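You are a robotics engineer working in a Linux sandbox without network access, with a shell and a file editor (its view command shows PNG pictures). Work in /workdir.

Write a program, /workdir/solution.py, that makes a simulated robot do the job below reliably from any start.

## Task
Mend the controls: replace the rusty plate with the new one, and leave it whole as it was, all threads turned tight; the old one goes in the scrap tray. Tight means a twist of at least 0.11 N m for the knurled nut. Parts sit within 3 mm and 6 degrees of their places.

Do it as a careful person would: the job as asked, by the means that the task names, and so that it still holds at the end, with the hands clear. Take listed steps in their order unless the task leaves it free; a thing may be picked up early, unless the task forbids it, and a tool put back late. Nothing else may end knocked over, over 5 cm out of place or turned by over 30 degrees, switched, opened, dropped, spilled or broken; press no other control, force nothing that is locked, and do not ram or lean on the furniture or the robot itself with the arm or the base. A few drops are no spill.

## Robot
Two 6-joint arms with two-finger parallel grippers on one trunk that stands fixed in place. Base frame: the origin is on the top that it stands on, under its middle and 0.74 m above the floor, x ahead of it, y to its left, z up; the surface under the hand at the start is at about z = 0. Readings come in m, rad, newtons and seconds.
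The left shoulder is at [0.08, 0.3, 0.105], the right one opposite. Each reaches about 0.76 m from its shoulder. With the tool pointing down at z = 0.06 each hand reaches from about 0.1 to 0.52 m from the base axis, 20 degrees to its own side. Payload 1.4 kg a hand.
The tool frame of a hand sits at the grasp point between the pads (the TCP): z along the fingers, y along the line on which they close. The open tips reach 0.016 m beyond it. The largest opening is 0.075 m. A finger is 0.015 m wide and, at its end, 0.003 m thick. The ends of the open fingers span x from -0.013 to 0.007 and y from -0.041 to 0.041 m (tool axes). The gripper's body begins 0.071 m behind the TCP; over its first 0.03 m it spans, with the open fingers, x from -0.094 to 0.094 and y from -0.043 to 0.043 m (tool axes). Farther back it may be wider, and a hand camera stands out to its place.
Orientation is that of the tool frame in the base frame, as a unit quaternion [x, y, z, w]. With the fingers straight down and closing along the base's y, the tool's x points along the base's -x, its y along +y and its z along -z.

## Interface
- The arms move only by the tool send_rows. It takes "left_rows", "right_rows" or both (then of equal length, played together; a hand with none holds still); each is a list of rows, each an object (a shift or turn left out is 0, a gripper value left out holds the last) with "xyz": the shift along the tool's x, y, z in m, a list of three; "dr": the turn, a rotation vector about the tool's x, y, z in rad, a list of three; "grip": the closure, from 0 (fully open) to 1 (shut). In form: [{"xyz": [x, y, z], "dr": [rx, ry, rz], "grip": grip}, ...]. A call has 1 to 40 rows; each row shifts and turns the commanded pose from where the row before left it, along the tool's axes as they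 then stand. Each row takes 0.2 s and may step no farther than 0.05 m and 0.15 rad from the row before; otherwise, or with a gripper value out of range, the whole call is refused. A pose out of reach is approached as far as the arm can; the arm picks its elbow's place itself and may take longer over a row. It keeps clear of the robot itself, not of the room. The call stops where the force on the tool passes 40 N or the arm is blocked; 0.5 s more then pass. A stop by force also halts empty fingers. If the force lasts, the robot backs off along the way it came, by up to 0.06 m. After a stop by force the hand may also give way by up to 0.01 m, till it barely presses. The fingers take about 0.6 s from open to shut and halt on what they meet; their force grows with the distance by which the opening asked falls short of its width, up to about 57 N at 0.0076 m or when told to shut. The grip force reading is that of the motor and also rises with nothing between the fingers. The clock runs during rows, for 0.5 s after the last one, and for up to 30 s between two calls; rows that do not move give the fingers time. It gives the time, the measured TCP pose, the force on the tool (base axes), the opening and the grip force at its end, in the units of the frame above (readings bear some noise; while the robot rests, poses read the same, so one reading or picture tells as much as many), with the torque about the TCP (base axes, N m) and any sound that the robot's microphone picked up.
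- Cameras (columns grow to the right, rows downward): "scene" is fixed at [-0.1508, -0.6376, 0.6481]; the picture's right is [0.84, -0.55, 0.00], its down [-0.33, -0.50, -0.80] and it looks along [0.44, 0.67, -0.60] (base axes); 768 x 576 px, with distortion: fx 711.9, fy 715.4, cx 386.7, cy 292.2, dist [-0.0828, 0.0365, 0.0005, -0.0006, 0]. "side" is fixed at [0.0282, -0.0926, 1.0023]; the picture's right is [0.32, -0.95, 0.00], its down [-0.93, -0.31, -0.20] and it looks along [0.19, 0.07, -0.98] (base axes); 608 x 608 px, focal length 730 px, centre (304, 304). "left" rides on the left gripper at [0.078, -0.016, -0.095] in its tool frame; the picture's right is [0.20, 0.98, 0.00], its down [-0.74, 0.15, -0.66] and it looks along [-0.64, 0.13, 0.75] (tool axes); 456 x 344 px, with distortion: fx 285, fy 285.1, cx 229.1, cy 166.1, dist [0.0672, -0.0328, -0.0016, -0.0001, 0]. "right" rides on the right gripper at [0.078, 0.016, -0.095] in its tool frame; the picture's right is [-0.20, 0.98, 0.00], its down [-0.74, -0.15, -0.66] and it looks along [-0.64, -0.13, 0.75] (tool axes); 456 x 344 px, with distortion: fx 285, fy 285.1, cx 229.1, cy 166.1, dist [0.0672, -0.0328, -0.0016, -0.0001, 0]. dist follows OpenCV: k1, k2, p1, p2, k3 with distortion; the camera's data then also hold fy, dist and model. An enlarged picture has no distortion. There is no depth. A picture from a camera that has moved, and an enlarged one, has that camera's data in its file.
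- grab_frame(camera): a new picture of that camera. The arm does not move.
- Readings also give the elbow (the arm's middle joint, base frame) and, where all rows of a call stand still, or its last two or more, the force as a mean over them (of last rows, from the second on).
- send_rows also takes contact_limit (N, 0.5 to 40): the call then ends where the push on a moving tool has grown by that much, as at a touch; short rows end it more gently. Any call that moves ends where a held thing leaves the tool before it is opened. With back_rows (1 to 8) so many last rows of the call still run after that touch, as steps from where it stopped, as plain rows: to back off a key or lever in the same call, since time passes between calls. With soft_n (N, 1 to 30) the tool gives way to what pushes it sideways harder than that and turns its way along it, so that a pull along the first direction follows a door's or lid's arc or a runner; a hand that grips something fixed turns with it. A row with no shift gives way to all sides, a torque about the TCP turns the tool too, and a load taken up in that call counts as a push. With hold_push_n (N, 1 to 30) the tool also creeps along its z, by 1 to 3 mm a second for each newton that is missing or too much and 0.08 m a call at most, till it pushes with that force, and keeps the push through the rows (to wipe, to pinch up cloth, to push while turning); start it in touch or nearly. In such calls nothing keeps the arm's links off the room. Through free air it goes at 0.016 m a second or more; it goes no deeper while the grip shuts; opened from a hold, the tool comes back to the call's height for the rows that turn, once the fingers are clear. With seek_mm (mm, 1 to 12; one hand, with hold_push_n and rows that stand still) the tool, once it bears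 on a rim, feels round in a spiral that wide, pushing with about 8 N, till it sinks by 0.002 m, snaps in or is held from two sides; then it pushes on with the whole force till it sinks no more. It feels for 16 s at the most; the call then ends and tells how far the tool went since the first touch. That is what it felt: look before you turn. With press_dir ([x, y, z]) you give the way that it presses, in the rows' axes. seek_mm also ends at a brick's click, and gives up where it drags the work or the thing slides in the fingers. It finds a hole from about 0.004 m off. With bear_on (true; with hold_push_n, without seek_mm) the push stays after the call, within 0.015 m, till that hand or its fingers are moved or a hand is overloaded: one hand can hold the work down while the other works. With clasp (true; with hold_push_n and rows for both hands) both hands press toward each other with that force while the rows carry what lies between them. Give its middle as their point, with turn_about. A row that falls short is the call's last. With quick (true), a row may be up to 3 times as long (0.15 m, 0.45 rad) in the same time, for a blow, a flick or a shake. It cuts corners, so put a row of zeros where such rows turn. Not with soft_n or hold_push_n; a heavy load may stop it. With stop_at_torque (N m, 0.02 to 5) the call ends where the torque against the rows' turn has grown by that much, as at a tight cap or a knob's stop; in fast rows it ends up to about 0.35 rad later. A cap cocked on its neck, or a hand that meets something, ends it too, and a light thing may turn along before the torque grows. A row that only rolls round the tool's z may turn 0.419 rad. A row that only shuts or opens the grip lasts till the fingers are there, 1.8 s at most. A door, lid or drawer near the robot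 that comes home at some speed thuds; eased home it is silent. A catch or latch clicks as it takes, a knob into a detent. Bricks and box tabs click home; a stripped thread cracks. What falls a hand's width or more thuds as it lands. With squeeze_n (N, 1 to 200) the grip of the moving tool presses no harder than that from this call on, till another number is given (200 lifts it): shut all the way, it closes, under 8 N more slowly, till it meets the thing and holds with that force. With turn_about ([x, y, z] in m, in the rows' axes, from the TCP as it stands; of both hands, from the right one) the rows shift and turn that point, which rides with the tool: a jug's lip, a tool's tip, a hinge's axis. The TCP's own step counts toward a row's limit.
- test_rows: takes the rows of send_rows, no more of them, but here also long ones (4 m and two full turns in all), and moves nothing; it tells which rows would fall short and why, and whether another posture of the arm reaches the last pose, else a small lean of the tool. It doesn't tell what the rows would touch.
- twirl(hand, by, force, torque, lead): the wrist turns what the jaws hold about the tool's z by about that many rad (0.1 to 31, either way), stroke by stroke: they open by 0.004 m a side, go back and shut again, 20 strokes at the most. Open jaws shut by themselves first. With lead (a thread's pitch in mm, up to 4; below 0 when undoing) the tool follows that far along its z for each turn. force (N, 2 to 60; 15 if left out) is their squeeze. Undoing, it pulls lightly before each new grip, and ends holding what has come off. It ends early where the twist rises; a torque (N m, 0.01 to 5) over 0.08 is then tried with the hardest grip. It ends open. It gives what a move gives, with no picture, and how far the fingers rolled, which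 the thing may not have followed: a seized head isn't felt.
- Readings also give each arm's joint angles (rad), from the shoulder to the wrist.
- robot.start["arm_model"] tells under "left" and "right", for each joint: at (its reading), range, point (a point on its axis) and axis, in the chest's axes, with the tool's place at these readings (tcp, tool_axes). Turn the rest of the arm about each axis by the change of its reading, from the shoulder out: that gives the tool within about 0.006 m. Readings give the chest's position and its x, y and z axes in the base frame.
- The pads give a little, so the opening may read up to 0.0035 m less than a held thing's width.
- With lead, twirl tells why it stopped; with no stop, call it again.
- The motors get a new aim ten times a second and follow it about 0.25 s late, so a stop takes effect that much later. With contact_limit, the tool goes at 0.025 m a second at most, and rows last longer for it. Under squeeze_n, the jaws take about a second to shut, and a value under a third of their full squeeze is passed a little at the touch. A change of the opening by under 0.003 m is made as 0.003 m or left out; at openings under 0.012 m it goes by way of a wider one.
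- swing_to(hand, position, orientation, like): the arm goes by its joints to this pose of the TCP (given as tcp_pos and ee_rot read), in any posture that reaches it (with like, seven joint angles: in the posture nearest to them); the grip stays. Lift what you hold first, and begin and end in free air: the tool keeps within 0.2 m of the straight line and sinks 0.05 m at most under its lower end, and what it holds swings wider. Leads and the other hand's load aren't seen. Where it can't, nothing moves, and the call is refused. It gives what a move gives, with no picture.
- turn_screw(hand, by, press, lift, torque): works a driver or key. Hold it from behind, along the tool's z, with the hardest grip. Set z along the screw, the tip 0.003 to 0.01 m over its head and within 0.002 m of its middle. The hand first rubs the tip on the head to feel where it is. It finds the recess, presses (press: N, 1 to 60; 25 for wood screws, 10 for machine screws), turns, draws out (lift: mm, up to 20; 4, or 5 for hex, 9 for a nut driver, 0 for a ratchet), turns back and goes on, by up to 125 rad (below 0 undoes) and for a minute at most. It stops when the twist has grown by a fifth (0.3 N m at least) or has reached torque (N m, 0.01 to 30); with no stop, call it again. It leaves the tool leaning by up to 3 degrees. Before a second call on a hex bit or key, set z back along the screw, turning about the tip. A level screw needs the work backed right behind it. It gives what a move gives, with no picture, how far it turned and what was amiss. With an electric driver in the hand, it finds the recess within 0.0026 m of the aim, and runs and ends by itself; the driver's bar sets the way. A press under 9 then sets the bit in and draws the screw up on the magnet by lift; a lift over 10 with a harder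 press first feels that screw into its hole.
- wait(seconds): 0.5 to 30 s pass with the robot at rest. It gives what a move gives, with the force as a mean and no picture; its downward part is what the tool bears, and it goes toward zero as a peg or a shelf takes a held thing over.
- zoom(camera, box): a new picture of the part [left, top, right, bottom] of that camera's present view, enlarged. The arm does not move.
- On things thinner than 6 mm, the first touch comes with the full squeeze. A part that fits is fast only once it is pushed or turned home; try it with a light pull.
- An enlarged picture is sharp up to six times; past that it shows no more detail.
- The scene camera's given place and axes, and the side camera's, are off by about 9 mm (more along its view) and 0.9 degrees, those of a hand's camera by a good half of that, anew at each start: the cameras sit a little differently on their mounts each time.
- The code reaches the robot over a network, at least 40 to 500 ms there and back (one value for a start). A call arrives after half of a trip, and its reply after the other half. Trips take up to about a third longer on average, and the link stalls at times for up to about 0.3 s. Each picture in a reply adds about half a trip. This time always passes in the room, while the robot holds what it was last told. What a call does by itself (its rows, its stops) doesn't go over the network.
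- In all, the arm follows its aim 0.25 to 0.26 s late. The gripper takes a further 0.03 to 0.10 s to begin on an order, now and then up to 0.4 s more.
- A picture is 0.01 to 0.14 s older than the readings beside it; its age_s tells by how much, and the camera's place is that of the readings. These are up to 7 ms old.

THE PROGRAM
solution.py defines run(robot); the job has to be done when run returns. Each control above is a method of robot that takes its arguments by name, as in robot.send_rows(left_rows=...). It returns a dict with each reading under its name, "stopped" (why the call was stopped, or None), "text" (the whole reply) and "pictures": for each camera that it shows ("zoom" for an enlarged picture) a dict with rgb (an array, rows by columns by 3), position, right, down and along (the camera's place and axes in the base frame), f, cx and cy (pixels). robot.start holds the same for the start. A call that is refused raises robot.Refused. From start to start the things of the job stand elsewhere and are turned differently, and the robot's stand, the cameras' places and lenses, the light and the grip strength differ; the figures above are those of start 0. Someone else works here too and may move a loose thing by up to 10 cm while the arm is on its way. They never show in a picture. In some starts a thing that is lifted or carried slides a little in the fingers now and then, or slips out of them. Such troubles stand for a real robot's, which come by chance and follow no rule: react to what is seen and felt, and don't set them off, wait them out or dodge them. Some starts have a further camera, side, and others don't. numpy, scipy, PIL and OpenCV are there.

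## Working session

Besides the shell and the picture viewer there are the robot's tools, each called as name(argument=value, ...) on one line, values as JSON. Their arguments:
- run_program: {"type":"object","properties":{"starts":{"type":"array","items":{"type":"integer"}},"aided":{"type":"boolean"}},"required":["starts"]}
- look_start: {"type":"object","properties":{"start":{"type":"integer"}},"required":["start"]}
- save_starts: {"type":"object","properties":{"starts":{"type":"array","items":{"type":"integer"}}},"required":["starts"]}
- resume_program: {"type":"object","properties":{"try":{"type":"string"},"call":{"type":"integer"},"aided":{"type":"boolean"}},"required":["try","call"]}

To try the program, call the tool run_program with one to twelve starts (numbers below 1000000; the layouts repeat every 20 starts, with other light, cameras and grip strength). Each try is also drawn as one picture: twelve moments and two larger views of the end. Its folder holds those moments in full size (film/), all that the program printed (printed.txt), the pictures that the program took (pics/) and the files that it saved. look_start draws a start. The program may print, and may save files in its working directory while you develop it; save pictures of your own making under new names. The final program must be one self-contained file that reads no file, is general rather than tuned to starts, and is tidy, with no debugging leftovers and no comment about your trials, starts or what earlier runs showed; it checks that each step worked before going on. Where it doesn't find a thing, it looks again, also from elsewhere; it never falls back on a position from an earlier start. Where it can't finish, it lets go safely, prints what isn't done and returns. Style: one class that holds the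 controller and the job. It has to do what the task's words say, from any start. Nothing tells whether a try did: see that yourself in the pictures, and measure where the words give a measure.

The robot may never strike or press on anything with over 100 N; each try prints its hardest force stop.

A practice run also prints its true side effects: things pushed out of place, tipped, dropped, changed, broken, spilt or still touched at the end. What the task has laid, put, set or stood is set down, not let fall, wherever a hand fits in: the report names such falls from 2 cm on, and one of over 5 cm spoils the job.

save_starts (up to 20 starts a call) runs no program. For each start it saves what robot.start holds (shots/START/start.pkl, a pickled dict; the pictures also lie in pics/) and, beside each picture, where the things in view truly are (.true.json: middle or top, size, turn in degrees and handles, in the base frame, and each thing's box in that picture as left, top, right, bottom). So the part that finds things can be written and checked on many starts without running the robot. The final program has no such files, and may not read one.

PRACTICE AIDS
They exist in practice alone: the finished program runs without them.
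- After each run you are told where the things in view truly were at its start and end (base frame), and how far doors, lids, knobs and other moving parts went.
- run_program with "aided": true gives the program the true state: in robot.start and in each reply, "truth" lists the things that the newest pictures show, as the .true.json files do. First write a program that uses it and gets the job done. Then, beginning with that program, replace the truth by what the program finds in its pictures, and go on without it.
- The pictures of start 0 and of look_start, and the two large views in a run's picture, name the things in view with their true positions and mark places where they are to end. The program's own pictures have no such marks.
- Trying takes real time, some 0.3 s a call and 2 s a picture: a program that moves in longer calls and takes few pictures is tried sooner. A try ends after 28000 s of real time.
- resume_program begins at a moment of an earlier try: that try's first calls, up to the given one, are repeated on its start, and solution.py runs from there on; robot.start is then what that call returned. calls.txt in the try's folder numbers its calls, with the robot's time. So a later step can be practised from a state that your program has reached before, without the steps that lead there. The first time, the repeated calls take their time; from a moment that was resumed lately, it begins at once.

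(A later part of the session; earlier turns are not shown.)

```bash
cd /workdir && wc -l geo.py core.py job.py && cat geo.py
```

```text
  509 geo.py
  383 core.py
  658 job.py
 1550 total
"""Replace the rusty control plate: knobs and nuts off, plates swapped, nuts and knobs on again."""
from contextlib import suppress
from itertools import product
from types import SimpleNamespace

import cv2
import numpy as np
from scipy.spatial import ConvexHull
from scipy.spatial.transform import Rotation

MM = 0.001
SIDE = {"left": 1, "right": -1}
OTHER = {"left": "right", "right": "left"}
JOINTS = [0, 1, 3, 4, 5, 6]      # the readings that belong to joints which move
SHOULDER = (0.06, 0.3)           # the upright axis of the left arm
ROLL = 1.95                      # how far the tool turns either way from facing away from the shoulder
TURNS = np.array([0, 1, -1, 2, -2, 3, -3, 4, -4, 5, -5]) * ROLL / 5
LEANS = np.linspace(-0.76, 0.76, 39)
TRIM = np.r_[[20 * MM] * 3, [0.12] * 3]    # how far a command may lead the soft arm to bring it home
OPEN = 75 * MM
TIP = 16 * MM                    # from the TCP to the ends of the fingers

# The jig's frame lies on the table under the middle post, with y along the row of posts.
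POSTS = (48 * MM, 0.0, -48 * MM)
PLATE_SEAT = 42 * MM
NUT_SEAT = 44 * MM
KNOB_SEAT = 52 * MM
BUSH_TOP = 51 * MM
SHAFT_TOP = 63 * MM
TRAY_FLOOR = 4 * MM
PITCH = 0.75 * MM
THREAD = 4.7 * MM                # how far a nut rises from its seat till it is free
TIGHT = 0.14                     # N m, with a margin for what the motors misjudge
CELL = 1.5 * MM                  # the grid on which pictures are searched
CLEAR = 95 * MM                  # a TCP height at which fingers and their load pass over the jig


# ---------------------------------------------------------------- poses

def pose(position=(0, 0, 0), rotation=(0, 0, 0)):
    """A 4x4 pose from a position and a rotation vector or matrix."""
    result = np.eye(4)
    rotation = np.asarray(rotation, float)
    result[:3, :3] = rotation if rotation.ndim == 2 else cv2.Rodrigues(rotation)[0]
    result[:3, 3] = position
    return result


def inverse(frame):
    return pose(-frame[:3, :3].T @ frame[:3, 3], frame[:3, :3].T)


def apply(frame, points):
    return np.asarray(points, float) @ frame[:3, :3].T + frame[:3, 3]


def twist(frame):
    """Position and rotation vector of a pose, as six numbers."""
    return np.r_[frame[:3, 3], Rotation.from_matrix(frame[:3, :3]).as_rotvec()]


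def gap(start, end):
    """Shift and turn from one pose to another, in the axes that both are given in."""
    turn = Rotation.from_matrix(end[:3, :3] @ start[:3, :3].T).as_rotvec()
    return np.r_[end[:3, 3] - start[:3, 3], turn]


def lever(arm):
    """Takes a small shift and turn at one point to those at another, which lies arm away."""
    result = np.eye(6)
    result[:3, 3:] = np.cross(np.eye(3), arm).T
    return result


def heading(frame):
    """Turn about the vertical, read from the y axis, for an upright thing or a lowered tool."""
    return float(np.arctan2(-frame[0, 1], frame[1, 1]))


def tilt(frame):
    return float(np.arccos(np.clip(frame[2, 2], -1, 1)))


def upright(position, yaw=0.0):
    return pose(position, (0, 0, yaw))


def pointing_down(position, yaw):
    return upright(position, yaw) @ pose(rotation=(0, np.pi, 0))


def raised(frame, height):
    return pose((0, 0, height)) @ frame


def wrap(angle, period=2 * np.pi):
    return (angle + period / 2) % period - period / 2


# ---------------------------------------------------------------- shapes
# A solid is the convex hull of its vertices, grown by a radius. Its channel names the picture
# channel that is higher inside its outline than outside; without one it only hides other solids.

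def solid(vertices, channel=None, radius=0.0):
    return SimpleNamespace(vertices=np.asarray(vertices, float), channel=channel, radius=radius)


def block(size_x, size_y, foot, top, channel=None, radius=0.0):
    x, y = size_x / 2 - radius, size_y / 2 - radius
    corners = [(i * x, j * y, z) for i in (-1, 1) for j in (-1, 1) for z in (foot + radius, top - radius)]
    return solid(corners, channel, radius)


def turned(profile, channel=None, centres=((0, 0),)):
    """A round solid from (radius, height) pairs in mm; with more centres, the hull of all."""
    angle = np.linspace(0, 2 * np.pi, 32, endpoint=False)
    rings = [np.c_[x + r * np.cos(angle), y + r * np.sin(angle), np.full(32, z)]
             for x, y in centres for r, z in profile]
    return solid(np.concatenate(rings) * MM, channel)


def placed(shape, frame, tracked=True):
    return solid(apply(frame, shape.vertices), shape.channel if tracked else None, shape.radius)


def fingertips(width):
    tip = np.array([(6.6, 2.95, 14.9), (6.6, 2, 16), (-4.1, 2.95, 16), (6.2, -0.1, 15.4), (-4.1, -0.1, 15.4),
                    (6.5, -0.1, -2), (-20.1, -0.1, -2), (6.5, 6.05, -2)]) * MM
    return [solid((tip + (0, width / 2, 0)) * (1, side, 1), "dark") for side in (-1, 1)]


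def gripper(width):
    root = np.array([(x, y, z) for z, near, far, thick in ((-1, 7, -20, 6.5), (-68, 16, -60, 24))
                     for x in (near, far) for y in (0, thick)]) * MM
    roots = [solid((root + (0, width / 2, 0)) * (1, side, 1)) for side in (-1, 1)]
    return fingertips(width) + roots + [block(44 * MM, 90 * MM, -100 * MM, -71 * MM)]


def hand_points(width, opening):
    """Points on the fingers, from an opening down to a width, and a little ahead of the gripper's body."""
    levels = np.array([16, 12, 7, 2, -4, -12, -22, -33, -45, -56])
    near, far, thick = (np.interp(levels, (-56, -45, -2, 16), sizes)
                        for sizes in ((15, 13, 7, 6.6), (-94, -60, -20, -4.1), (24, 19, 6, 3)))
    x, y = np.linspace(near, far, 12), np.linspace(width / 2 / MM + 2, opening / 2 / MM + thick, 3)
    fingers = np.stack(np.broadcast_arrays(x[:, None], np.r_[y, -y][None], levels), -1).reshape(-1, 3)
    body = list(product(np.linspace(-94, 94, 25), np.linspace(-43, 43, 11), [-62]))
    return np.r_[fingers, body] * MM


def relief(solids):
    """A function that gives the height of some solids, or of the table, under each of some points."""
    hulls = [(ConvexHull(shape.vertices[:, :2]).equations, shape.radius + 1.5 * MM,
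              shape.vertices[:, 2].max() + shape.radius) for shape in solids]
    return lambda points: np.max([top * ((points[:, :2] @ sides[:, :2].T + sides[:, 2]).max(1) < margin)
                                  for sides, margin, top in hulls], 0)


JIG_BASE = block(90.2 * MM, 200 * MM, 1.6 * MM, 13 * MM, "dark", 1.4 * MM)
JIG_BLOCK = block(63.6 * MM, 159.5 * MM, 13 * MM, 26.2 * MM, "warm", 0.5 * MM)
JIG_WIRING = placed(block(16 * MM, 116 * MM, 28 * MM, 40 * MM), pose((21 * MM, 0, 0)))
POT = turned([(12, 26), (12, 42)])
BUSH = turned([(4.7, 44), (4.7, 51)], "brass")
SHAFT = turned([(3, 51), (3, 62), (2, 63)])
PLATE = turned([(16.7, 0), (16.7, 2)], "any", [(0, -63), (0, 63)])
NUT = turned([(7.9, 0), (7.9, 6)], "brass")
KNOB = turned([(9.2, 0), (9.2, 14.5), (8.5, 16.3), (6.5, 17.8), (3.5, 18.7), (0.5, 19)], "black")
BORE = turned([(3, 0)], "dark")
TRAY = turned([(6, 0), (11, 28)], "red", list(product((-39, 39), (-94, 94))))
TRAY_WALLS = [placed(block(size_x * MM, size_y * MM, 0, 28 * MM), pose((side * x * MM, side * y * MM, 0)))
              for size_x, size_y, x, y in ((8, 210, 46, 0), (100, 8, 0, 101)) for side in (-1, 1)]


def holes(part, frame):
    """What shows of a part's holes, given its pose in the camera; of a plate's, near rims above and far ones below."""
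    eye = inverse(frame)[:3, 3]
    if "plate" in part.kind:
        ring = turned([(5.3, 0)]).vertices[:, :2]
        return [solid(np.c_[ring + (0, y), 2 * MM * (ring @ (eye[:2] - (0, y)) > 0)], "any") for y in POSTS]
    return [BORE] if part.kind == "knob" and eye[2] < -0.25 * np.linalg.norm(eye) else []


# How each kind of part is taken, in mm and N: the openings at which it is held, the opening to come down with,
# how far the tips go past its middle, by how much they may be stopped short of that, and the squeeze.
# Round parts also have the tilts, in degrees, at which they come to rest.
KINDS = {"knob": dict(shape=KNOB, widths=(16.5, 20.5), opening=38, depth=8, give=6, squeeze=45, tilts=(0, 90, 141, 180)),
         "nut": dict(shape=NUT, widths=(13, 16.7), opening=30, depth=3, give=2, squeeze=35, tilts=(0, 45, 90)),
         "new plate": dict(shape=PLATE, widths=(29, 36), opening=52, depth=6, give=5.5, squeeze=35),
         "rusty plate": dict(shape=PLATE, widths=(29, 36), opening=52, depth=6, give=5.5, squeeze=35),
         "tray": dict(shape=TRAY)}


def make_part(kind, post=None, fitted=False):
    """A part is fitted to the jig, or held with a grip, or loose at a frame, which is a guess unless it was seen."""
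    part = SimpleNamespace(kind=kind, post=post, fitted=fitted, frame=None, seen=False, grip=None, **KINDS[kind])
    for name in KINDS[kind].keys() & {"widths", "opening", "depth", "give"}:
        setattr(part, name, np.multiply(KINDS[kind][name], MM))
    part.size = np.ptp(part.shape.vertices, axis=0)
    part.middle = part.size * (0, 0, 0.5)
    part.round = "tilts" in KINDS[kind]
    return part


def flipped(part, frame):
    """The pose of a part that is turned over about its middle."""
    return frame @ pose(part.middle, (0, np.pi, 0)) @ pose(-part.middle)


def resting_poses(part):
    """The ways in which a round part can lie, each with its middle at the origin."""
    return [upright((0, 0, 0), np.radians(azimuth)) @ pose(rotation=(0, np.radians(angle), 0)) @ pose(-part.middle)
            for angle in part.tilts for azimuth in (range(0, 360, 10) if angle % 180 else [0])]


# ---------------------------------------------------------------- pictures

def make_view(picture, white=None):
    """An undistorted picture with the colour channels in which outlines are sought."""
    rgb, focal = picture["rgb"], picture["f"]
    centre = np.array([picture["cx"], picture["cy"]]) - 0.5
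    if "dist" in picture:
        ideal = np.array([[focal, 0, centre[0]], [0, focal, centre[1]], [0, 0, 1]])
        actual = ideal.copy()
        actual[1, 1] = picture["fy"]
        maps = cv2.initUndistortRectifyMap(actual, np.array(picture["dist"], float), None, ideal,
                                           rgb.shape[1::-1], cv2.CV_32FC1)
        rgb = cv2.remap(rgb, *maps, cv2.INTER_CUBIC, borderMode=cv2.BORDER_REPLICATE)
    colour = rgb.astype(np.float32)
    if white is None:
        level = colour.mean(2)
        grey = (np.ptp(colour, axis=2) < 0.22 * level) & (level > 70) & (level < 190)
        white = np.median(colour[grey], 0) if grey.sum() > 200 else np.full(3, 128, np.float32)
    red, green, blue = np.moveaxis(colour / white, 2, 0)
    third = (red + green + blue) / 3 + 0.05
    channels = {"light": np.log(third), "warm": (red - blue) / third,
                "brass": (green - blue) / third, "red": (red - green) / third}
    channels["dark"] = -channels["light"]
    channels["cool"] = -channels["warm"]
    channels["pale"] = -channels["red"]
    channels["black"] = channels["dark"] / 2 + channels["cool"]
    channels["any"] = np.dstack([channels["light"], channels["warm"], channels["red"]])
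    axes = np.stack([picture["right"], picture["down"], picture["along"]], 1)
    return SimpleNamespace(rgb=rgb, colour=colour, focal=focal, centre=centre, white=white, channels=channels,
                           size=np.array(rgb.shape[1::-1]), hidden=np.zeros(rgb.shape[:2], np.uint8),
                           camera=pose(picture["position"], Rotation.from_matrix(axes).as_matrix()))


def project(view, points):
    return points[..., :2] / points[..., 2:] * view.focal + view.centre


def inside(view, pixels, margin=4):
    return ((pixels > margin) & (pixels < view.size - 1 - margin)).all(-1)


def sample(image, pixels):
    flat = pixels.reshape(-1, *pixels.shape[-2:]).astype(np.float32)
    values = cv2.remap(image, flat[..., 0], flat[..., 1], cv2.INTER_LINEAR, borderMode=cv2.BORDER_REPLICATE)
    return values.reshape(pixels.shape[:-1] + image.shape[2:])


def paint(view, mask, shape, frame, margin):
    """Mark the pixels that a solid covers, given its pose in the camera, and a margin in m."""
    points = apply(frame, shape.vertices)
    if points[:, 2].max() < 0.01:
        return
    points[:, 2] = np.maximum(points[:, 2], 0.004)
    pixels = np.clip(project(view, points), -8000, 8000).astype(np.float32)
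    hull = cv2.convexHull(pixels).round().astype(np.int32)
    border = (margin + shape.radius) * view.focal / max(points[:, 2].max(), 0.1)
    cv2.fillConvexPoly(mask, hull, 1)
    cv2.polylines(mask, [hull], True, 1, int(2 * border + 1))


def outline(view, shape, frame, step):
    """Points along a solid's outline, in the camera's frame, and their outward normals in the picture."""
    points = apply(frame, shape.vertices)
    if points[:, 2].min() < 0.01:
        return np.zeros((0, 3)), np.zeros((0, 2))
    pixels = project(view, points)
    first = cv2.convexHull(pixels.astype(np.float32), returnPoints=False)[:, 0]
    second = np.roll(first, -1)
    sides = pixels[second] - pixels[first]
    lengths = np.linalg.norm(sides, axis=1)
    run = np.r_[0, np.cumsum(lengths)]
    stations = np.arange(step / 2, run[-1], step)
    side = np.searchsorted(run, stations) - 1
    share = ((stations - run[side]) / lengths[side])[:, None]
    start, end = points[first[side]], points[second[side]]
    share = share * start[:, 2:] / (share * start[:, 2:] + (1 - share) * end[:, 2:])
    found = start + share * (end - start)
    normals = np.c_[sides[side, 1], -sides[side, 0]] / lengths[side, None]
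    outward = np.c_[normals, -(normals * found[:, :2]).sum(1) / found[:, 2]]
    return found + shape.radius * outward / np.linalg.norm(outward, axis=1)[:, None], normals


def visible_outlines(view, solids, frame, step, clip=True):
    """(channel, points, normals) of each tracked solid, where no solid before it in the list hides it."""
    mask = view.hidden.copy() if clip else np.zeros_like(view.hidden)
    result = []
    for shape in solids:
        if shape.channel:
            points, normals = outline(view, shape, frame, step)
            pixels = project(view, points)
            shown = inside(view, pixels)
            keep = shown.copy() if clip else np.ones(len(points), bool)
            columns, rows = pixels[shown].round().astype(int).T
            keep[shown] = mask[rows, columns] == 0
            if keep.any():
                result.append((shape.channel, points[keep], normals[keep]))
        paint(view, mask, shape, frame, 0.8 * MM)
    return result


def find_edges(view, channel, pixels, normals, reach):
    """How far outward from each pixel the channel falls most steeply, and a weight for that edge."""
    steps = np.arange(-reach - 3.5, reach + 3.51, 0.5)
    lines = pixels[:, None] + steps[None, :, None] * normals[:, None]
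    along = np.c_[-normals[:, 1], normals[:, 0]][:, None]
    taps = np.arange(-6, 7, dtype=np.float32)
    kernel = -taps * np.exp(-taps ** 2 / 8)

    def fall_of(image):
        profile = sum(sample(image, lines + k * along) for k in (-1.5, 0, 1.5)) / 3
        return cv2.filter2D(profile, -1, kernel[None] / kernel[:6].sum())[:, 4:-4]

    steps, row = steps[4:-4], np.arange(len(pixels))
    fall = fall_of(view.channels[channel])
    if channel == "any":
        fall = np.linalg.norm(fall, axis=2)
    best = np.argmax((fall * np.exp(-0.5 * (steps / reach) ** 2))[:, 1:-1], 1) + 1
    strength = fall[row, best]
    # The channels are ratios, which shift a blurred edge; the plain colours place it truly.
    colours = fall_of(view.colour)
    fall = (colours * colours[row, best][:, None]).sum(2)
    for _ in range(3):
        climb = (fall[row, best + 1] > fall[row, best]) * 1 - (fall[row, best - 1] > fall[row, best])
        best = np.clip(best + climb, 1, len(steps) - 2)
    before, peak, after = fall[row, best - 1], fall[row, best], fall[row, best + 1]
    offset = np.clip(0.5 * (before - after) / np.minimum(before - 2 * peak + after, -1e-9), -1, 1)
    weight = np.clip((strength - 0.05) / 0.15, 0, 1) * (peak >= np.maximum(before, after))
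    return steps[best] + 0.5 * offset, weight


def sweep(view, frames, outlines, shifts, blur=2.0, least=0.0):
    """Shift each of a thing's poses in the camera to where it suits best; gives the scores and the new poses.

    Each outline point in view counts with the contrast across it, less the least that is expected.
    """
    smooth, scores, shifted = {}, [], []
    clear = (view.hidden == 0).astype(np.float32)
    for frame in frames:
        score, count = np.zeros(len(shifts)), 1
        for channel, points, normals in outlines(frame, 4 * blur, False):
            if channel not in smooth:
                smooth[channel] = cv2.GaussianBlur(view.channels[channel], (0, 0), blur)
            pixels = project(view, points[None] + shifts[:, None])
            fall = (sample(smooth[channel], pixels - 2 * blur * normals)
                    - sample(smooth[channel], pixels + 2 * blur * normals))
            if channel == "any":
                fall = np.linalg.norm(fall, axis=2)
            score += ((np.clip(fall, -0.3, 0.5) - least) * inside(view, pixels) * sample(clear, pixels)).sum(1)
            count += len(points)
        scores.append(score.max() / count)
        shifted.append(pose(shifts[score.argmax()]) @ frame)
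    return np.array(scores), shifted


def best_of(scores, frames):
    return frames[int(np.argmax(scores))]


def grid(span, step, heights=(0.0,)):
    line = np.arange(-span, span + step / 2, step)
    return np.stack(np.meshgrid(line, line, heights), -1).reshape(-1, 3)


def fit(view, frame, outlines, spread, reaches, prior=None, step=4.0):
    """Refine a thing's pose in the camera till its outlines lie on the picture's edges.

    spread gives how far the pose may stray from the prior: three shifts and three turns in the
    thing's own frame. The result tells the share of outline points that found their edge, their
    number, and the information that they hold about those six values.
    """
    prior = frame if prior is None else prior
    stiffness = np.diag(1 / np.square(spread))
    for reach in reaches:
        groups = outlines(frame, step, True)
        if not groups:
            return SimpleNamespace(frame=frame, share=0.0, count=0, information=np.zeros((6, 6)))
        edges = [find_edges(view, channel, project(view, points), normals, reach)
                 for channel, points, normals in groups]
        offsets, weights = (np.concatenate(part) for part in zip(*edges))
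        points, normals = (np.concatenate(part) for part in list(zip(*groups))[1:])
        rough = max(1.0, 0.25 * MM * view.focal / np.median(points[:, 2]))
        pull = np.c_[normals, -(normals * points[:, :2]).sum(1) / points[:, 2]] * view.focal / points[:, 2:]
        pull = pull @ frame[:3, :3]
        jacobian = np.c_[pull, np.cross(apply(inverse(frame), points), pull)]
        strayed = twist(inverse(prior) @ frame)
        change = np.zeros(6)
        for round_ in range(6):
            scale = max(0.6 * rough, reach / 3 * 0.7 ** round_)
            robust = weights / (1 + ((offsets - jacobian @ change) / scale) ** 2) ** 2 / rough ** 2
            information = jacobian.T @ (robust[:, None] * jacobian)
            change = np.linalg.solve(information + stiffness, jacobian.T @ (robust * offsets) - stiffness @ strayed)
        good = (np.abs(offsets - jacobian @ change) < 1.2 * rough) & (weights > 0.3)
        frame = frame @ pose(change[:3], change[3:])
    return SimpleNamespace(frame=frame, share=good.mean(), count=int(good.sum()), information=information)


def outlines_of(view, solids):
    return lambda frame, step, clip: visible_outlines(view, solids, frame, step, clip)


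def outlines_for(view, part, lying=np.eye(4)):
    """The outlines of a part, which has the pose lying in the frame that they are asked for."""
    return lambda frame, step, clip: visible_outlines(view, holes(part, frame @ lying) + [part.shape],
                                                      frame @ lying, step, clip)


def patches(view, mask, height):
    """Patches of a pixel mask as rectangles on the level plane at a height, the largest first."""
    mask = cv2.morphologyEx((mask & (view.hidden == 0)).astype(np.uint8), cv2.MORPH_OPEN, np.ones((2, 2)))
    mask = cv2.morphologyEx(mask, cv2.MORPH_CLOSE, np.ones((5, 5)))
    result = []
    for contour in cv2.findContours(mask, cv2.RETR_EXTERNAL, cv2.CHAIN_APPROX_NONE)[0]:
        pixels = contour[:, 0]
        rays = np.c_[(pixels - view.centre) / view.focal, np.ones(len(pixels))] @ view.camera[:3, :3].T
        if len(pixels) < 12 or rays[:, 2].max() > -0.15:
            continue
        eye = view.camera[:3, 3]
        flat = (eye + rays * ((height - eye[2]) / rays[:, 2:]))[:, :2].astype(np.float32)
        middle, sides, angle = cv2.minAreaRect(flat)
        yaw = np.radians(angle) + (np.pi / 2 if sides[0] > sides[1] else 0)
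        result.append(SimpleNamespace(middle=np.array(middle), length=max(sides), yaw=wrap(yaw, np.pi),
                                      area=cv2.contourArea(flat)))
    return sorted(result, key=lambda patch: -patch.area)


def coloured(view, kind):
    """The pixels whose colour, against that of the table, is that of the jig's block or of the tray."""
    light, warm, brass, red = (cv2.GaussianBlur(view.channels[name], (0, 0), 1.0)
                               for name in ("light", "warm", "brass", "red"))
    if kind == "jig":
        return (warm > 0.25) & (red > 0.15) & (red < 0.8) & (red > 0.9 * brass) & (light < 0.1)
    return (red > 0.6) & (brass < 0.2 * red)


def is_rusty(view, frame):
    """Whether the plate at a pose in the camera is of the colour of rust."""
    pixels = project(view, apply(frame, list(product(np.arange(-12, 13, 4) * MM, np.arange(-68, 69, 4) * MM, [2 * MM]))))
    shown = inside(view, pixels) & (sample(view.hidden, pixels[None])[0] == 0)
    return np.median(sample(view.channels["red"], pixels[None])[0][shown]) > 0.19


def from_above(view, channel, height):
    """A channel laid out on the level plane at a height: the grid's points, its values, and where they show."""
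    eye, along = view.camera[:3, 3], view.camera[:3, 2]
    points = (eye + along * (height - eye[2]) / along[2] + grid(120 * CELL, CELL)).reshape(241, 241, 3)
    seen = apply(inverse(view.camera), points)
    pixels = project(view, seen)
    shown = inside(view, pixels) & (seen[..., 2] > 0.02) & (sample(view.hidden, pixels) == 0)
    values = sample(cv2.GaussianBlur(view.channels[channel], (0, 0), 0.8), pixels)
    return points, values, cv2.erode(shown.astype(np.float32), np.ones((3, 3)))


def round_guesses(view, part):
    """Where a view has spots of a round part's size and colour: their strengths, and points on their rays."""
    points, values, shown = from_above(view, part.shape.channel, part.middle[2])
    radius = part.size[0] / 2 / CELL
    core, fine = (cv2.GaussianBlur(values * shown, (0, 0), share * radius)
                  / (cv2.GaussianBlur(shown, (0, 0), share * radius) + 1e-6) for share in (0.5, 0.3))
    steps = [np.round(2 * radius * np.array([np.cos(angle), np.sin(angle)])).astype(int)
             for angle in np.linspace(0, 2 * np.pi, 12, endpoint=False)]
    falls = np.sort([np.clip(core - np.roll(fine, step, (0, 1)), -0.2, 0.5) * np.roll(shown, step, (0, 1))
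                     for step in steps], 0)
    score = cv2.GaussianBlur((falls[:7].mean(0) + falls.mean(0)) / 2 * shown, (0, 0), 1.5)
    peaks = (score == cv2.dilate(score, np.ones((9, 9)))) & (score > 0.1)
    return score[peaks], points[peaks]


def plate_guesses(view):
    """Level poses at which the edges in a view run as those of a plate would, the best first."""
    places, fields = [], []
    for height in np.array([2, 12, 22, 32, 45, 64]) * MM:
        points, values, shown = from_above(view, "any", height)
        field = (((cv2.Scharr(values, -1, 1, 0) + 1j * cv2.Scharr(values, -1, 0, 1)) / 32) ** 2).sum(2)
        places.append(points.reshape(-1, 3) - (0, 0, 2 * MM))
        fields.append(np.fft.fft2(field / (np.abs(field) + 0.04 ** 2) * shown, (320, 320)))
    cells = np.fft.fftfreq(320, 1 / 320) * CELL
    guesses = []
    for yaw, narrowed in product(np.radians(np.arange(0, 180, 5)), (1, 0.75)):
        local = (cells[None] + 1j * cells[:, None]) * np.exp(-1j * yaw)
        local = local.real / narrowed + 1j * local.imag
        rims = [(local - 1j * np.clip(local.imag, -63 * MM, 63 * MM), 16.7 * MM)]
        rims += [(local - 1j * y, 5.3 * MM) for y in POSTS]
        pattern = np.zeros((320, 320), complex)
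        for arm, radius in rims:
            near = np.abs(np.abs(arm) - radius) < 3 * CELL
            pattern[near] += np.exp(2j * (np.angle(arm[near]) + yaw) - 0.5 * ((np.abs(arm[near]) - radius) / CELL) ** 2)
        spectrum = np.fft.fft2(pattern).conj() / np.abs(pattern).sum()
        for points, field in zip(places, fields):
            score = np.fft.ifft2(field * spectrum).real[:241, :241].ravel()
            guesses.append((score.max(), upright(points[score.argmax()], yaw)))
    kept = []
    for _, frame in sorted(guesses, key=lambda guess: -guess[0]):
        if all(np.linalg.norm(frame[:3, 3] - other[:3, 3]) > 0.025 or abs(frame[:3, 1] @ other[:3, 0]) > 0.3
               for other in kept):
            kept.append(frame)
    return kept[:8]
```

```bash
cd /workdir && cat core.py
```

```text
class Unfinished(Exception):
    """A step could not be done."""


class Slipped(Exception):
    """The held thing has left the fingers."""


class Mender:
    """Controls both arms and does the job."""

    def __init__(self, robot):
        self.robot = robot
        self.state = dict(robot.start)
        self.model = robot.start["arm_model"]
        self.aim = {hand: self.reading(hand) for hand in SIDE}
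        self.trim = {hand: np.zeros(6) for hand in SIDE}
        self.lens = {hand: make_view(robot.start["pictures"][hand]) for hand in SIDE}
        self.mount = {hand: inverse(self.reading(hand)) @ self.lens[hand].camera for hand in SIDE}
        self.white = dict.fromkeys(SIDE)
        # What the readings get wrong: six joint angles, then a shift and a turn of the arm's foot.
        spread = np.r_[np.radians([1, 1.5, 1.5, 4, 3, 3]), 0.02, 0.02, 0.006, np.radians([0.6, 0.6, 0.6])]
        self.errors = {hand: np.zeros(12) for hand in SIDE}
        self.doubt = {hand: np.diag(spread ** 2) for hand in SIDE}
        self.slack = {hand: np.eye(4) for hand in SIDE}
        self.sightings = dict.fromkeys(SIDE, 0)
        self.hand = None
        self.held = None
        self.jig = None
        self.knobs = [make_part("knob", post, True) for post in range(3)]
        self.nuts = [make_part("nut", post, True) for post in range(3)]
        self.rusty, self.new, self.tray = make_part("rusty plate", 1, True), make_part("new plate", 1), make_part("tray")
        self.friction = [0.0] * 3
        self.snaps = 0

    # ------------------------------------------------------------ where the working hand is

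    def reading(self, hand=None):
        hand = hand or self.hand
        return pose(self.state[hand + "_tcp_pos"], Rotation.from_quat(self.state[hand + "_ee_rot"]).as_matrix())

    def angles(self):
        return np.array(self.state[self.hand + "_joint angles"])[JOINTS]

    def width(self):
        return self.state[self.hand + "_width"]

    def chain(self, angles):
        """The TCP pose at these joint angles, and how it moves with each joint."""
        model = self.model[self.hand]
        frame, pivots, axes = pose(self.robot.start["chest position"]), [], []
        for joint, angle in zip(JOINTS, angles):
            point, axis = np.array(model["point"][joint]), np.array(model["axis"][joint])
            axis = axis / np.linalg.norm(axis)
            pivots.append(apply(frame, point))
            axes.append(frame[:3, :3] @ axis)
            frame = frame @ pose(point, axis * (angle - model["at"][joint])) @ pose(-point)
        frame = frame @ pose(model["tcp"], Rotation.from_matrix(np.transpose(model["tool_axes"])).as_matrix())
        return frame, np.c_[np.cross(axes, frame[:3, 3] - pivots), axes].T

    def modelled(self, angles):
        errors = self.errors[self.hand]
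        frame, jacobian = self.chain(angles + errors[:6])
        return self.slack[self.hand] @ pose(errors[6:9], errors[9:]) @ frame, jacobian

    def tool(self):
        """The best estimate of where the tool truly is."""
        angles = self.angles()
        return self.modelled(angles)[0] @ inverse(self.chain(angles)[0]) @ self.reading()

    def learn(self, found):
        """Update the arm's errors from the jig's pose in a picture (a Kalman step).

        What the lasting errors do not explain is put down to play in the joints, and kept as slack.
        """
        hand = self.hand
        seen = self.jig @ inverse(found.frame) @ inverse(self.mount[hand])
        spin = np.kron(np.eye(2), self.jig[:3, :3])
        carry = lever(seen[:3, 3] - self.jig[:3, 3]) @ spin
        blur = carry @ np.linalg.inv(found.information / 4 + 100 * np.eye(6)) @ carry.T
        play = np.diag(np.r_[[0.7 * MM] * 3, np.radians([0.25] * 3)] ** 2)
        doubt = self.doubt[hand] + np.diag(np.r_[[1e-4] * 6, 2e-4, 2e-4, 5e-5, 0, 0, 4e-4] ** 2)
        before = self.errors[hand].copy()
        self.slack[hand] = np.eye(4)
        for _ in range(3):
            frame = self.tool()
            jacobian = np.c_[self.modelled(self.angles())[1], lever(frame[:3, 3])]
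            gain = doubt @ jacobian.T @ np.linalg.inv(jacobian @ doubt @ jacobian.T + play + blur)
            self.errors[hand] = before + gain @ (gap(frame, seen) + jacobian @ (self.errors[hand] - before))
        self.doubt[hand] = (np.eye(12) - gain @ jacobian) @ doubt
        frame = self.tool()
        rest = play @ np.linalg.solve(play + blur, gap(frame, seen))
        self.slack[hand] = pose(frame[:3, 3] + rest[:3], rest[3:]) @ pose(-frame[:3, 3])
        self.sightings[hand] += 1

    def solve(self, target, angles=None):
        """Joint angles for a true tool pose, and what remains; at a joint's end the tool leans."""
        low, high = np.array(self.model[self.hand]["range"])[JOINTS].T + [[0.015], [-0.015]]
        weights = np.r_[1, 1, 1, 0.02, 0.02, 0.02]
        angles = self.angles() if angles is None else angles
        for _ in range(40):
            frame, jacobian = self.modelled(angles)
            miss = gap(frame, target)
            free = np.ones(6, bool)
            for _ in range(2):
                step = np.zeros(6)
                step[free] = np.linalg.lstsq(weights[:, None] * jacobian[:, free], weights * miss, rcond=None)[0]
                free &= ~(((angles >= high) & (step > 0)) | ((angles <= low) & (step < 0)))
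            if np.abs(step).max() < 2e-5:
                break
            angles = np.clip(angles + step * min(1, 0.3 / np.abs(step).max()), low, high)
        return angles, miss

    def reaches(self, target, lean=0.005):
        """Whether the arm gets to a pose, with the fingers and the camera clear of its own foot."""
        angles, miss = self.solve(target, self.solve(self.facing(target[:3, 3]))[0])
        tip, camera = apply(self.chain(angles)[0], [(0, 0, 0), (0.094, 0, -0.09)]) - (*self.shoulder(), 0)
        cramped = np.hypot(*tip[:2]) < 0.125 or (np.hypot(*camera[:2]) < 0.075 and camera[2] < 0.18)
        return np.linalg.norm(miss[:3]) < MM and np.linalg.norm(miss[3:]) < lean and not cramped

    def shoulder(self):
        return np.array([SHOULDER[0], SHOULDER[1] * SIDE[self.hand]])

    def facing(self, point, turn=0.0):
        """The tool pointing down at a point, turned from the way in which the arm reaches farthest."""
        away = np.asarray(point[:2]) - self.shoulder()
        return pointing_down(point, np.arctan2(away[1], away[0]) + turn)

    def turn_of(self, frame):
        return wrap(heading(frame) - heading(self.facing(frame[:3, 3])))

    # ------------------------------------------------------------ moving

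    def call(self, control, **arguments):
        reply = getattr(self.robot, control)(**arguments)
        self.state.update({key: value for key, value in reply.items() if key != "pictures"})
        self.snaps += "snap" in reply["text"]
        return reply

    def send(self, rows, **options):
        reply = self.call("send_rows", **{self.hand + "_rows": rows}, **options)
        if reply["stopped"]:
            self.aim[self.hand], self.trim[self.hand] = self.reading(), np.zeros(6)
        if self.held and not self.holding(self.held):
            self.leave()
            raise Slipped
        return reply

    def holding(self, part):
        return part.widths[0] < self.width() < part.widths[1]

    def leave(self):
        """Take the held part to be loose from now on, about where the fingers had it."""
        if self.held:
            self.held.frame, self.held = self.tool() @ self.held.grip, None

    def move(self, *targets, step=0.025, turn_step=0.13, opening=None, **options):
        """Go on from the last aim in straight lines through true tool poses, setting the fingers first."""
        start, trim, angles = self.aim[self.hand], self.trim[self.hand], self.angles()
        rows = [] if opening is None else [({"grip": 1 - opening / OPEN}, start)]
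        anchor = inverse(self.chain(angles)[0]) @ self.reading()
        for target in targets:
            angles = self.solve(target, angles)[0]
            end = self.chain(angles)[0] @ anchor
            end = pose(end[:3, 3] + trim[:3], trim[3:]) @ pose(rotation=end[:3, :3])
            shift, turn = np.split(twist(inverse(start) @ end), 2)
            count = int(max(1, np.ceil(np.linalg.norm(shift) / step), np.ceil(np.linalg.norm(turn) / turn_step)))
            for index in range(count):
                axes = pose(rotation=turn * index / count)[:3, :3]
                rows.append(({"xyz": (axes.T @ shift / count).tolist(), "dr": (turn / count).tolist()},
                             start @ pose(shift * (index + 1) / count, turn * (index + 1) / count)))
            start = end
        for first in range(0, len(rows), 40):
            batch, aims = zip(*rows[first:first + 40])
            self.aim[self.hand] = aims[-1]
            if self.send(list(batch), **options)["stopped"]:
                break

    def near(self, target, across, height, angle=0.02):
        rest = gap(self.tool(), target)
        return np.linalg.norm(rest[:2]) < across and abs(rest[2]) < height and np.linalg.norm(rest[3:]) < angle

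    def settle(self, target, across=MM, height=MM, angle=0.02, tries=6):
        """Nudge the soft arm till its readings put the tool on the target, or as near as it reaches."""
        target = self.modelled(self.solve(target)[0])[0]
        for _ in range(tries):
            if self.near(target, across, height, angle):
                return True
            self.trim[self.hand] = np.clip(gap(self.reading(), self.aim[self.hand]), -TRIM, TRIM)
            self.move(target)
        return self.near(target, across, height, angle)

    def travel(self, target, height=CLEAR):
        """Go to a pose by way of a height that clears the work; of the trim only that against sag is kept."""
        self.trim[self.hand] = np.clip(self.trim[self.hand], 0, (0, 0, 0.01, 0, 0, 0))
        start, end = (raised(frame, max(0, height - frame[2, 3])) for frame in (self.tool(), target))
        stops = [start] if self.tool()[2, 3] < height else []
        if abs(self.turn_of(end) - self.turn_of(start)) > 1.5:
            stops.append(self.facing((start[:3, 3] + end[:3, 3]) / 2, (self.turn_of(start) + self.turn_of(end)) / 2))
        self.move(*stops, end, *([target] if target[2, 3] < height else []))

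    def rest(self):
        self.travel(pointing_down((0.24, 0.37 * SIDE[self.hand], 0.14), 0), 0.12)

    def use(self, hand):
        """Make a hand the working one, with the other out of its way."""
        if hand != self.hand and self.hand:
            self.rest()
        self.hand = hand
        if self.jig is not None and self.sightings[hand] < 3:
            self.calibrate_arm()

    def use_nearer(self, point):
        self.use("left" if point[1] > 0 else "right")

    def open_to(self, width):
        self.leave()
        self.send([{"grip": 1 - width / OPEN}])

    # ------------------------------------------------------------ looking

    def look(self, point=None, span=None, past_load=True):
        """A picture from the hand; with a point, enlarged to span m around it."""
        hand = self.hand
        to_camera = inverse(self.mount[hand])
        if point is None:
            picture = self.robot.grab_frame(camera=hand)["pictures"][hand]
        else:
            lens, seen = self.lens[hand], apply(to_camera @ inverse(self.tool()), point)
            half = np.clip(span / 2 * lens.focal / seen[2], 38, lens.size[0] / 2) * lens.size / lens.size[0]
            middle = np.clip(project(lens, seen), half, lens.size - half)
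            box = [int(round(value)) for value in np.r_[middle - half, middle + half]]
            picture = self.robot.zoom(camera=hand, box=box)["pictures"]["zoom"]
        view = make_view(picture, self.white[hand])
        if point is None and self.white[hand] is None:
            self.white[hand] = view.white
        view.camera = self.tool() @ self.mount[hand]
        for shape in gripper(self.width()):
            paint(view, view.hidden, shape, to_camera, 1.2 * MM)
        if self.held and past_load:
            paint(view, view.hidden, self.held.shape, to_camera @ self.held.grip, 3 * MM)
        return view

    def calibrate_camera(self):
        """Find how the camera sits on its mount from where the open fingertips show."""
        hand = self.hand
        for attempt in range(4):
            self.open_to(OPEN)
            self.travel(pointing_down((0.28 - 0.03 * attempt, (0.32 + 0.03 * attempt) * SIDE[hand], 0.14), 0))
            self.look()
            view, width = self.look(apply(self.tool(), (0, 0, 8 * MM)), 0.125), self.width()
            view.hidden[:] = 0

            def outlines(frame, step, clip):
                groups = visible_outlines(view, fingertips(width), frame, step, clip)
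                ends = [apply(inverse(frame), points)[:, 2] > MM for _, points, _ in groups]
                return [(name, points[end], normals[end]) for (name, points, normals), end in zip(groups, ends)
                        if end.any()]

            nominal = inverse(self.mount[hand])
            shifts = grid(12 * MM, 0.8 * MM, np.arange(-18, 19, 3) * MM)
            found = fit(view, best_of(*sweep(view, [nominal], outlines, shifts, 1.5)), outlines,
                        [0.02] * 3 + [0.006] * 3, (6, 4, 3, 2, 2), nominal, 2)
            self.note("tips", view, found, outlines)
            if found.share > 0.85 and found.count > 120:
                self.mount[hand] = inverse(found.frame)
                return
        raise Unfinished(f"the {hand} camera does not show the fingertips")

    def jig_solids(self):
        """The jig with what is on it now, the highest things first."""
        solids = []
        for y, knob, nut in zip(POSTS, self.knobs, self.nuts):
            solids.append(placed(KNOB, pose((0, y, KNOB_SEAT))) if knob.fitted else placed(SHAFT, pose((0, y, 0))))
            solids.append(placed(NUT, pose((0, y, NUT_SEAT)), not knob.fitted) if nut.fitted
                          else placed(BUSH, pose((0, y, 0))))
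        if self.rusty.fitted or self.new.fitted:
            solids.append(placed(PLATE, pose((0, 0, PLATE_SEAT)), False))
        solids += [placed(POT, pose((0, y, 0))) for y in POSTS]
        return solids + [JIG_WIRING, JIG_BLOCK, JIG_BASE]

    def fit_jig(self, view, expected, span):
        """The jig's fit in a view, sought within span m of where it is expected; None if not there."""
        outlines = outlines_of(view, self.jig_solids())
        if span:
            frames = [expected @ upright((0, 0, 0), yaw) for yaw in np.radians([-8, -4, 0, 4, 8])]
            start = best_of(*sweep(view, frames, outlines, grid(span, 3 * MM) @ expected[:3, :3].T))
            found = fit(view, start, outlines, [0.02] * 3 + [0.1] * 3, (12, 10, 8, 6, 4, 3, 2, 2))
        else:
            found = fit(view, expected, outlines, [3 * MM] * 3 + [0.008] * 3, (7, 5, 3, 2, 2))
        self.note("jig", view, found, outlines)
        return found if found.share > 0.75 and found.count > 50 else None

    def sight(self):
        """Measure the tool's pose against the jig."""
        view = self.look()
        expected = inverse(view.camera) @ self.jig
        for span in (0, 0.015) if self.sightings[self.hand] else (0.045,):
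            found = self.fit_jig(view, expected, span)
            if found:
                self.learn(found)
                return True
        return False

    def note(self, *details):
        pass

    def over_jig(self, place, yaw=0.0):
        """A pose from which the hand's camera has the jig in plain view."""
        return pointing_down(apply(upright((place[0], place[1], 0.135), yaw), (-0.02, 0, 0)), yaw)

    def jig_patches(self, view):
        near_tray = cv2.dilate(coloured(view, "tray").astype(np.uint8), np.ones((9, 9))) > 0
        found = patches(view, coloured(view, "jig") & ~near_tray, 35 * MM)
        return [patch for patch in found if patch.area > 6e-4 and 0.1 < patch.middle[0] < 0.42]

    def find_jig(self):
        """Survey the table, then look closely at what may be the jig."""
        for hand, x, y, yaw in (("left", 0.26, 0.24, 1.5), ("right", 0.26, 0.24, 1.5), ("left", 0.2, 0.16, 1.2),
                                ("right", 0.2, 0.16, 1.2), ("left", 0.31, 0.2, 1.8), ("right", 0.31, 0.2, 1.8)):
            if self.held and hand != self.hand:
                continue
            self.use(hand)
            self.travel(pointing_down((x, y * SIDE[hand], 0.15), -yaw * SIDE[hand]))
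            for patch in self.jig_patches(self.look())[:2]:
                if patch.middle[1] * SIDE[hand] > -0.04 and self.examine_jig(patch.middle):
                    return
        raise Unfinished("the jig was not found")

    def examine_jig(self, place):
        for _ in range(3):
            self.travel(self.over_jig(place))
            view = self.look()
            seen = self.jig_patches(view)
            if not seen:
                return False
            place = seen[0].middle
            expected = inverse(view.camera) @ upright((*place, 0), seen[0].yaw)
            found = self.fit_jig(view, expected, 0.03) if seen[0].length > 0.14 else None
            if found:
                world = view.camera @ found.frame
                self.jig = upright((world[0, 3], world[1, 3], 0), heading(world))
                self.learn(found)
                return True
        return False

    def calibrate_arm(self):
        """See the jig from several postures, which tells the errors of the arm's readings."""
        side = SIDE[self.hand]
        for y, yaw, height in ((0.03, 0, 0.135), (0.05, -0.7, 0.12), (0.06, -1.4, 0.11), (0.02, -0.8, 0.105)):
            target = self.over_jig(apply(self.jig, (0, y * side, 0)), heading(self.jig) + yaw * side)
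            self.travel(raised(target, height - target[2, 3]))
            self.sight()
        if self.sightings[self.hand] < 3:
            raise Unfinished(f"the {self.hand} camera does not show the jig")

    def hover(self, target):
        """Go to a pose over the jig, given as a function, and make sure that the jig is still there."""
        self.travel(target())
        if not self.sight():
            self.travel(self.over_jig(self.jig[:3, 3]))
            if not self.sight():
                self.find_jig()
            self.travel(target())
            self.sight()

    def approach(self, target, above=25 * MM):
        """Come down to a pose at the jig, given as a function, and check it in pictures."""
        self.hover(lambda: raised(target(), above))
        self.settle(raised(target(), above), 2 * MM, 3 * MM)
        self.move(target(), step=0.008)
        self.sight()
        self.settle(target())

    def on_jig(self, post, height):
        return apply(self.jig, (0, POSTS[post], height))

    def seat(self, part):
        """The pose that a part has when it is fitted."""
        height = {"knob": KNOB_SEAT, "nut": NUT_SEAT}.get(part.kind, PLATE_SEAT)
        return upright(self.on_jig(part.post, height), heading(self.jig))
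```

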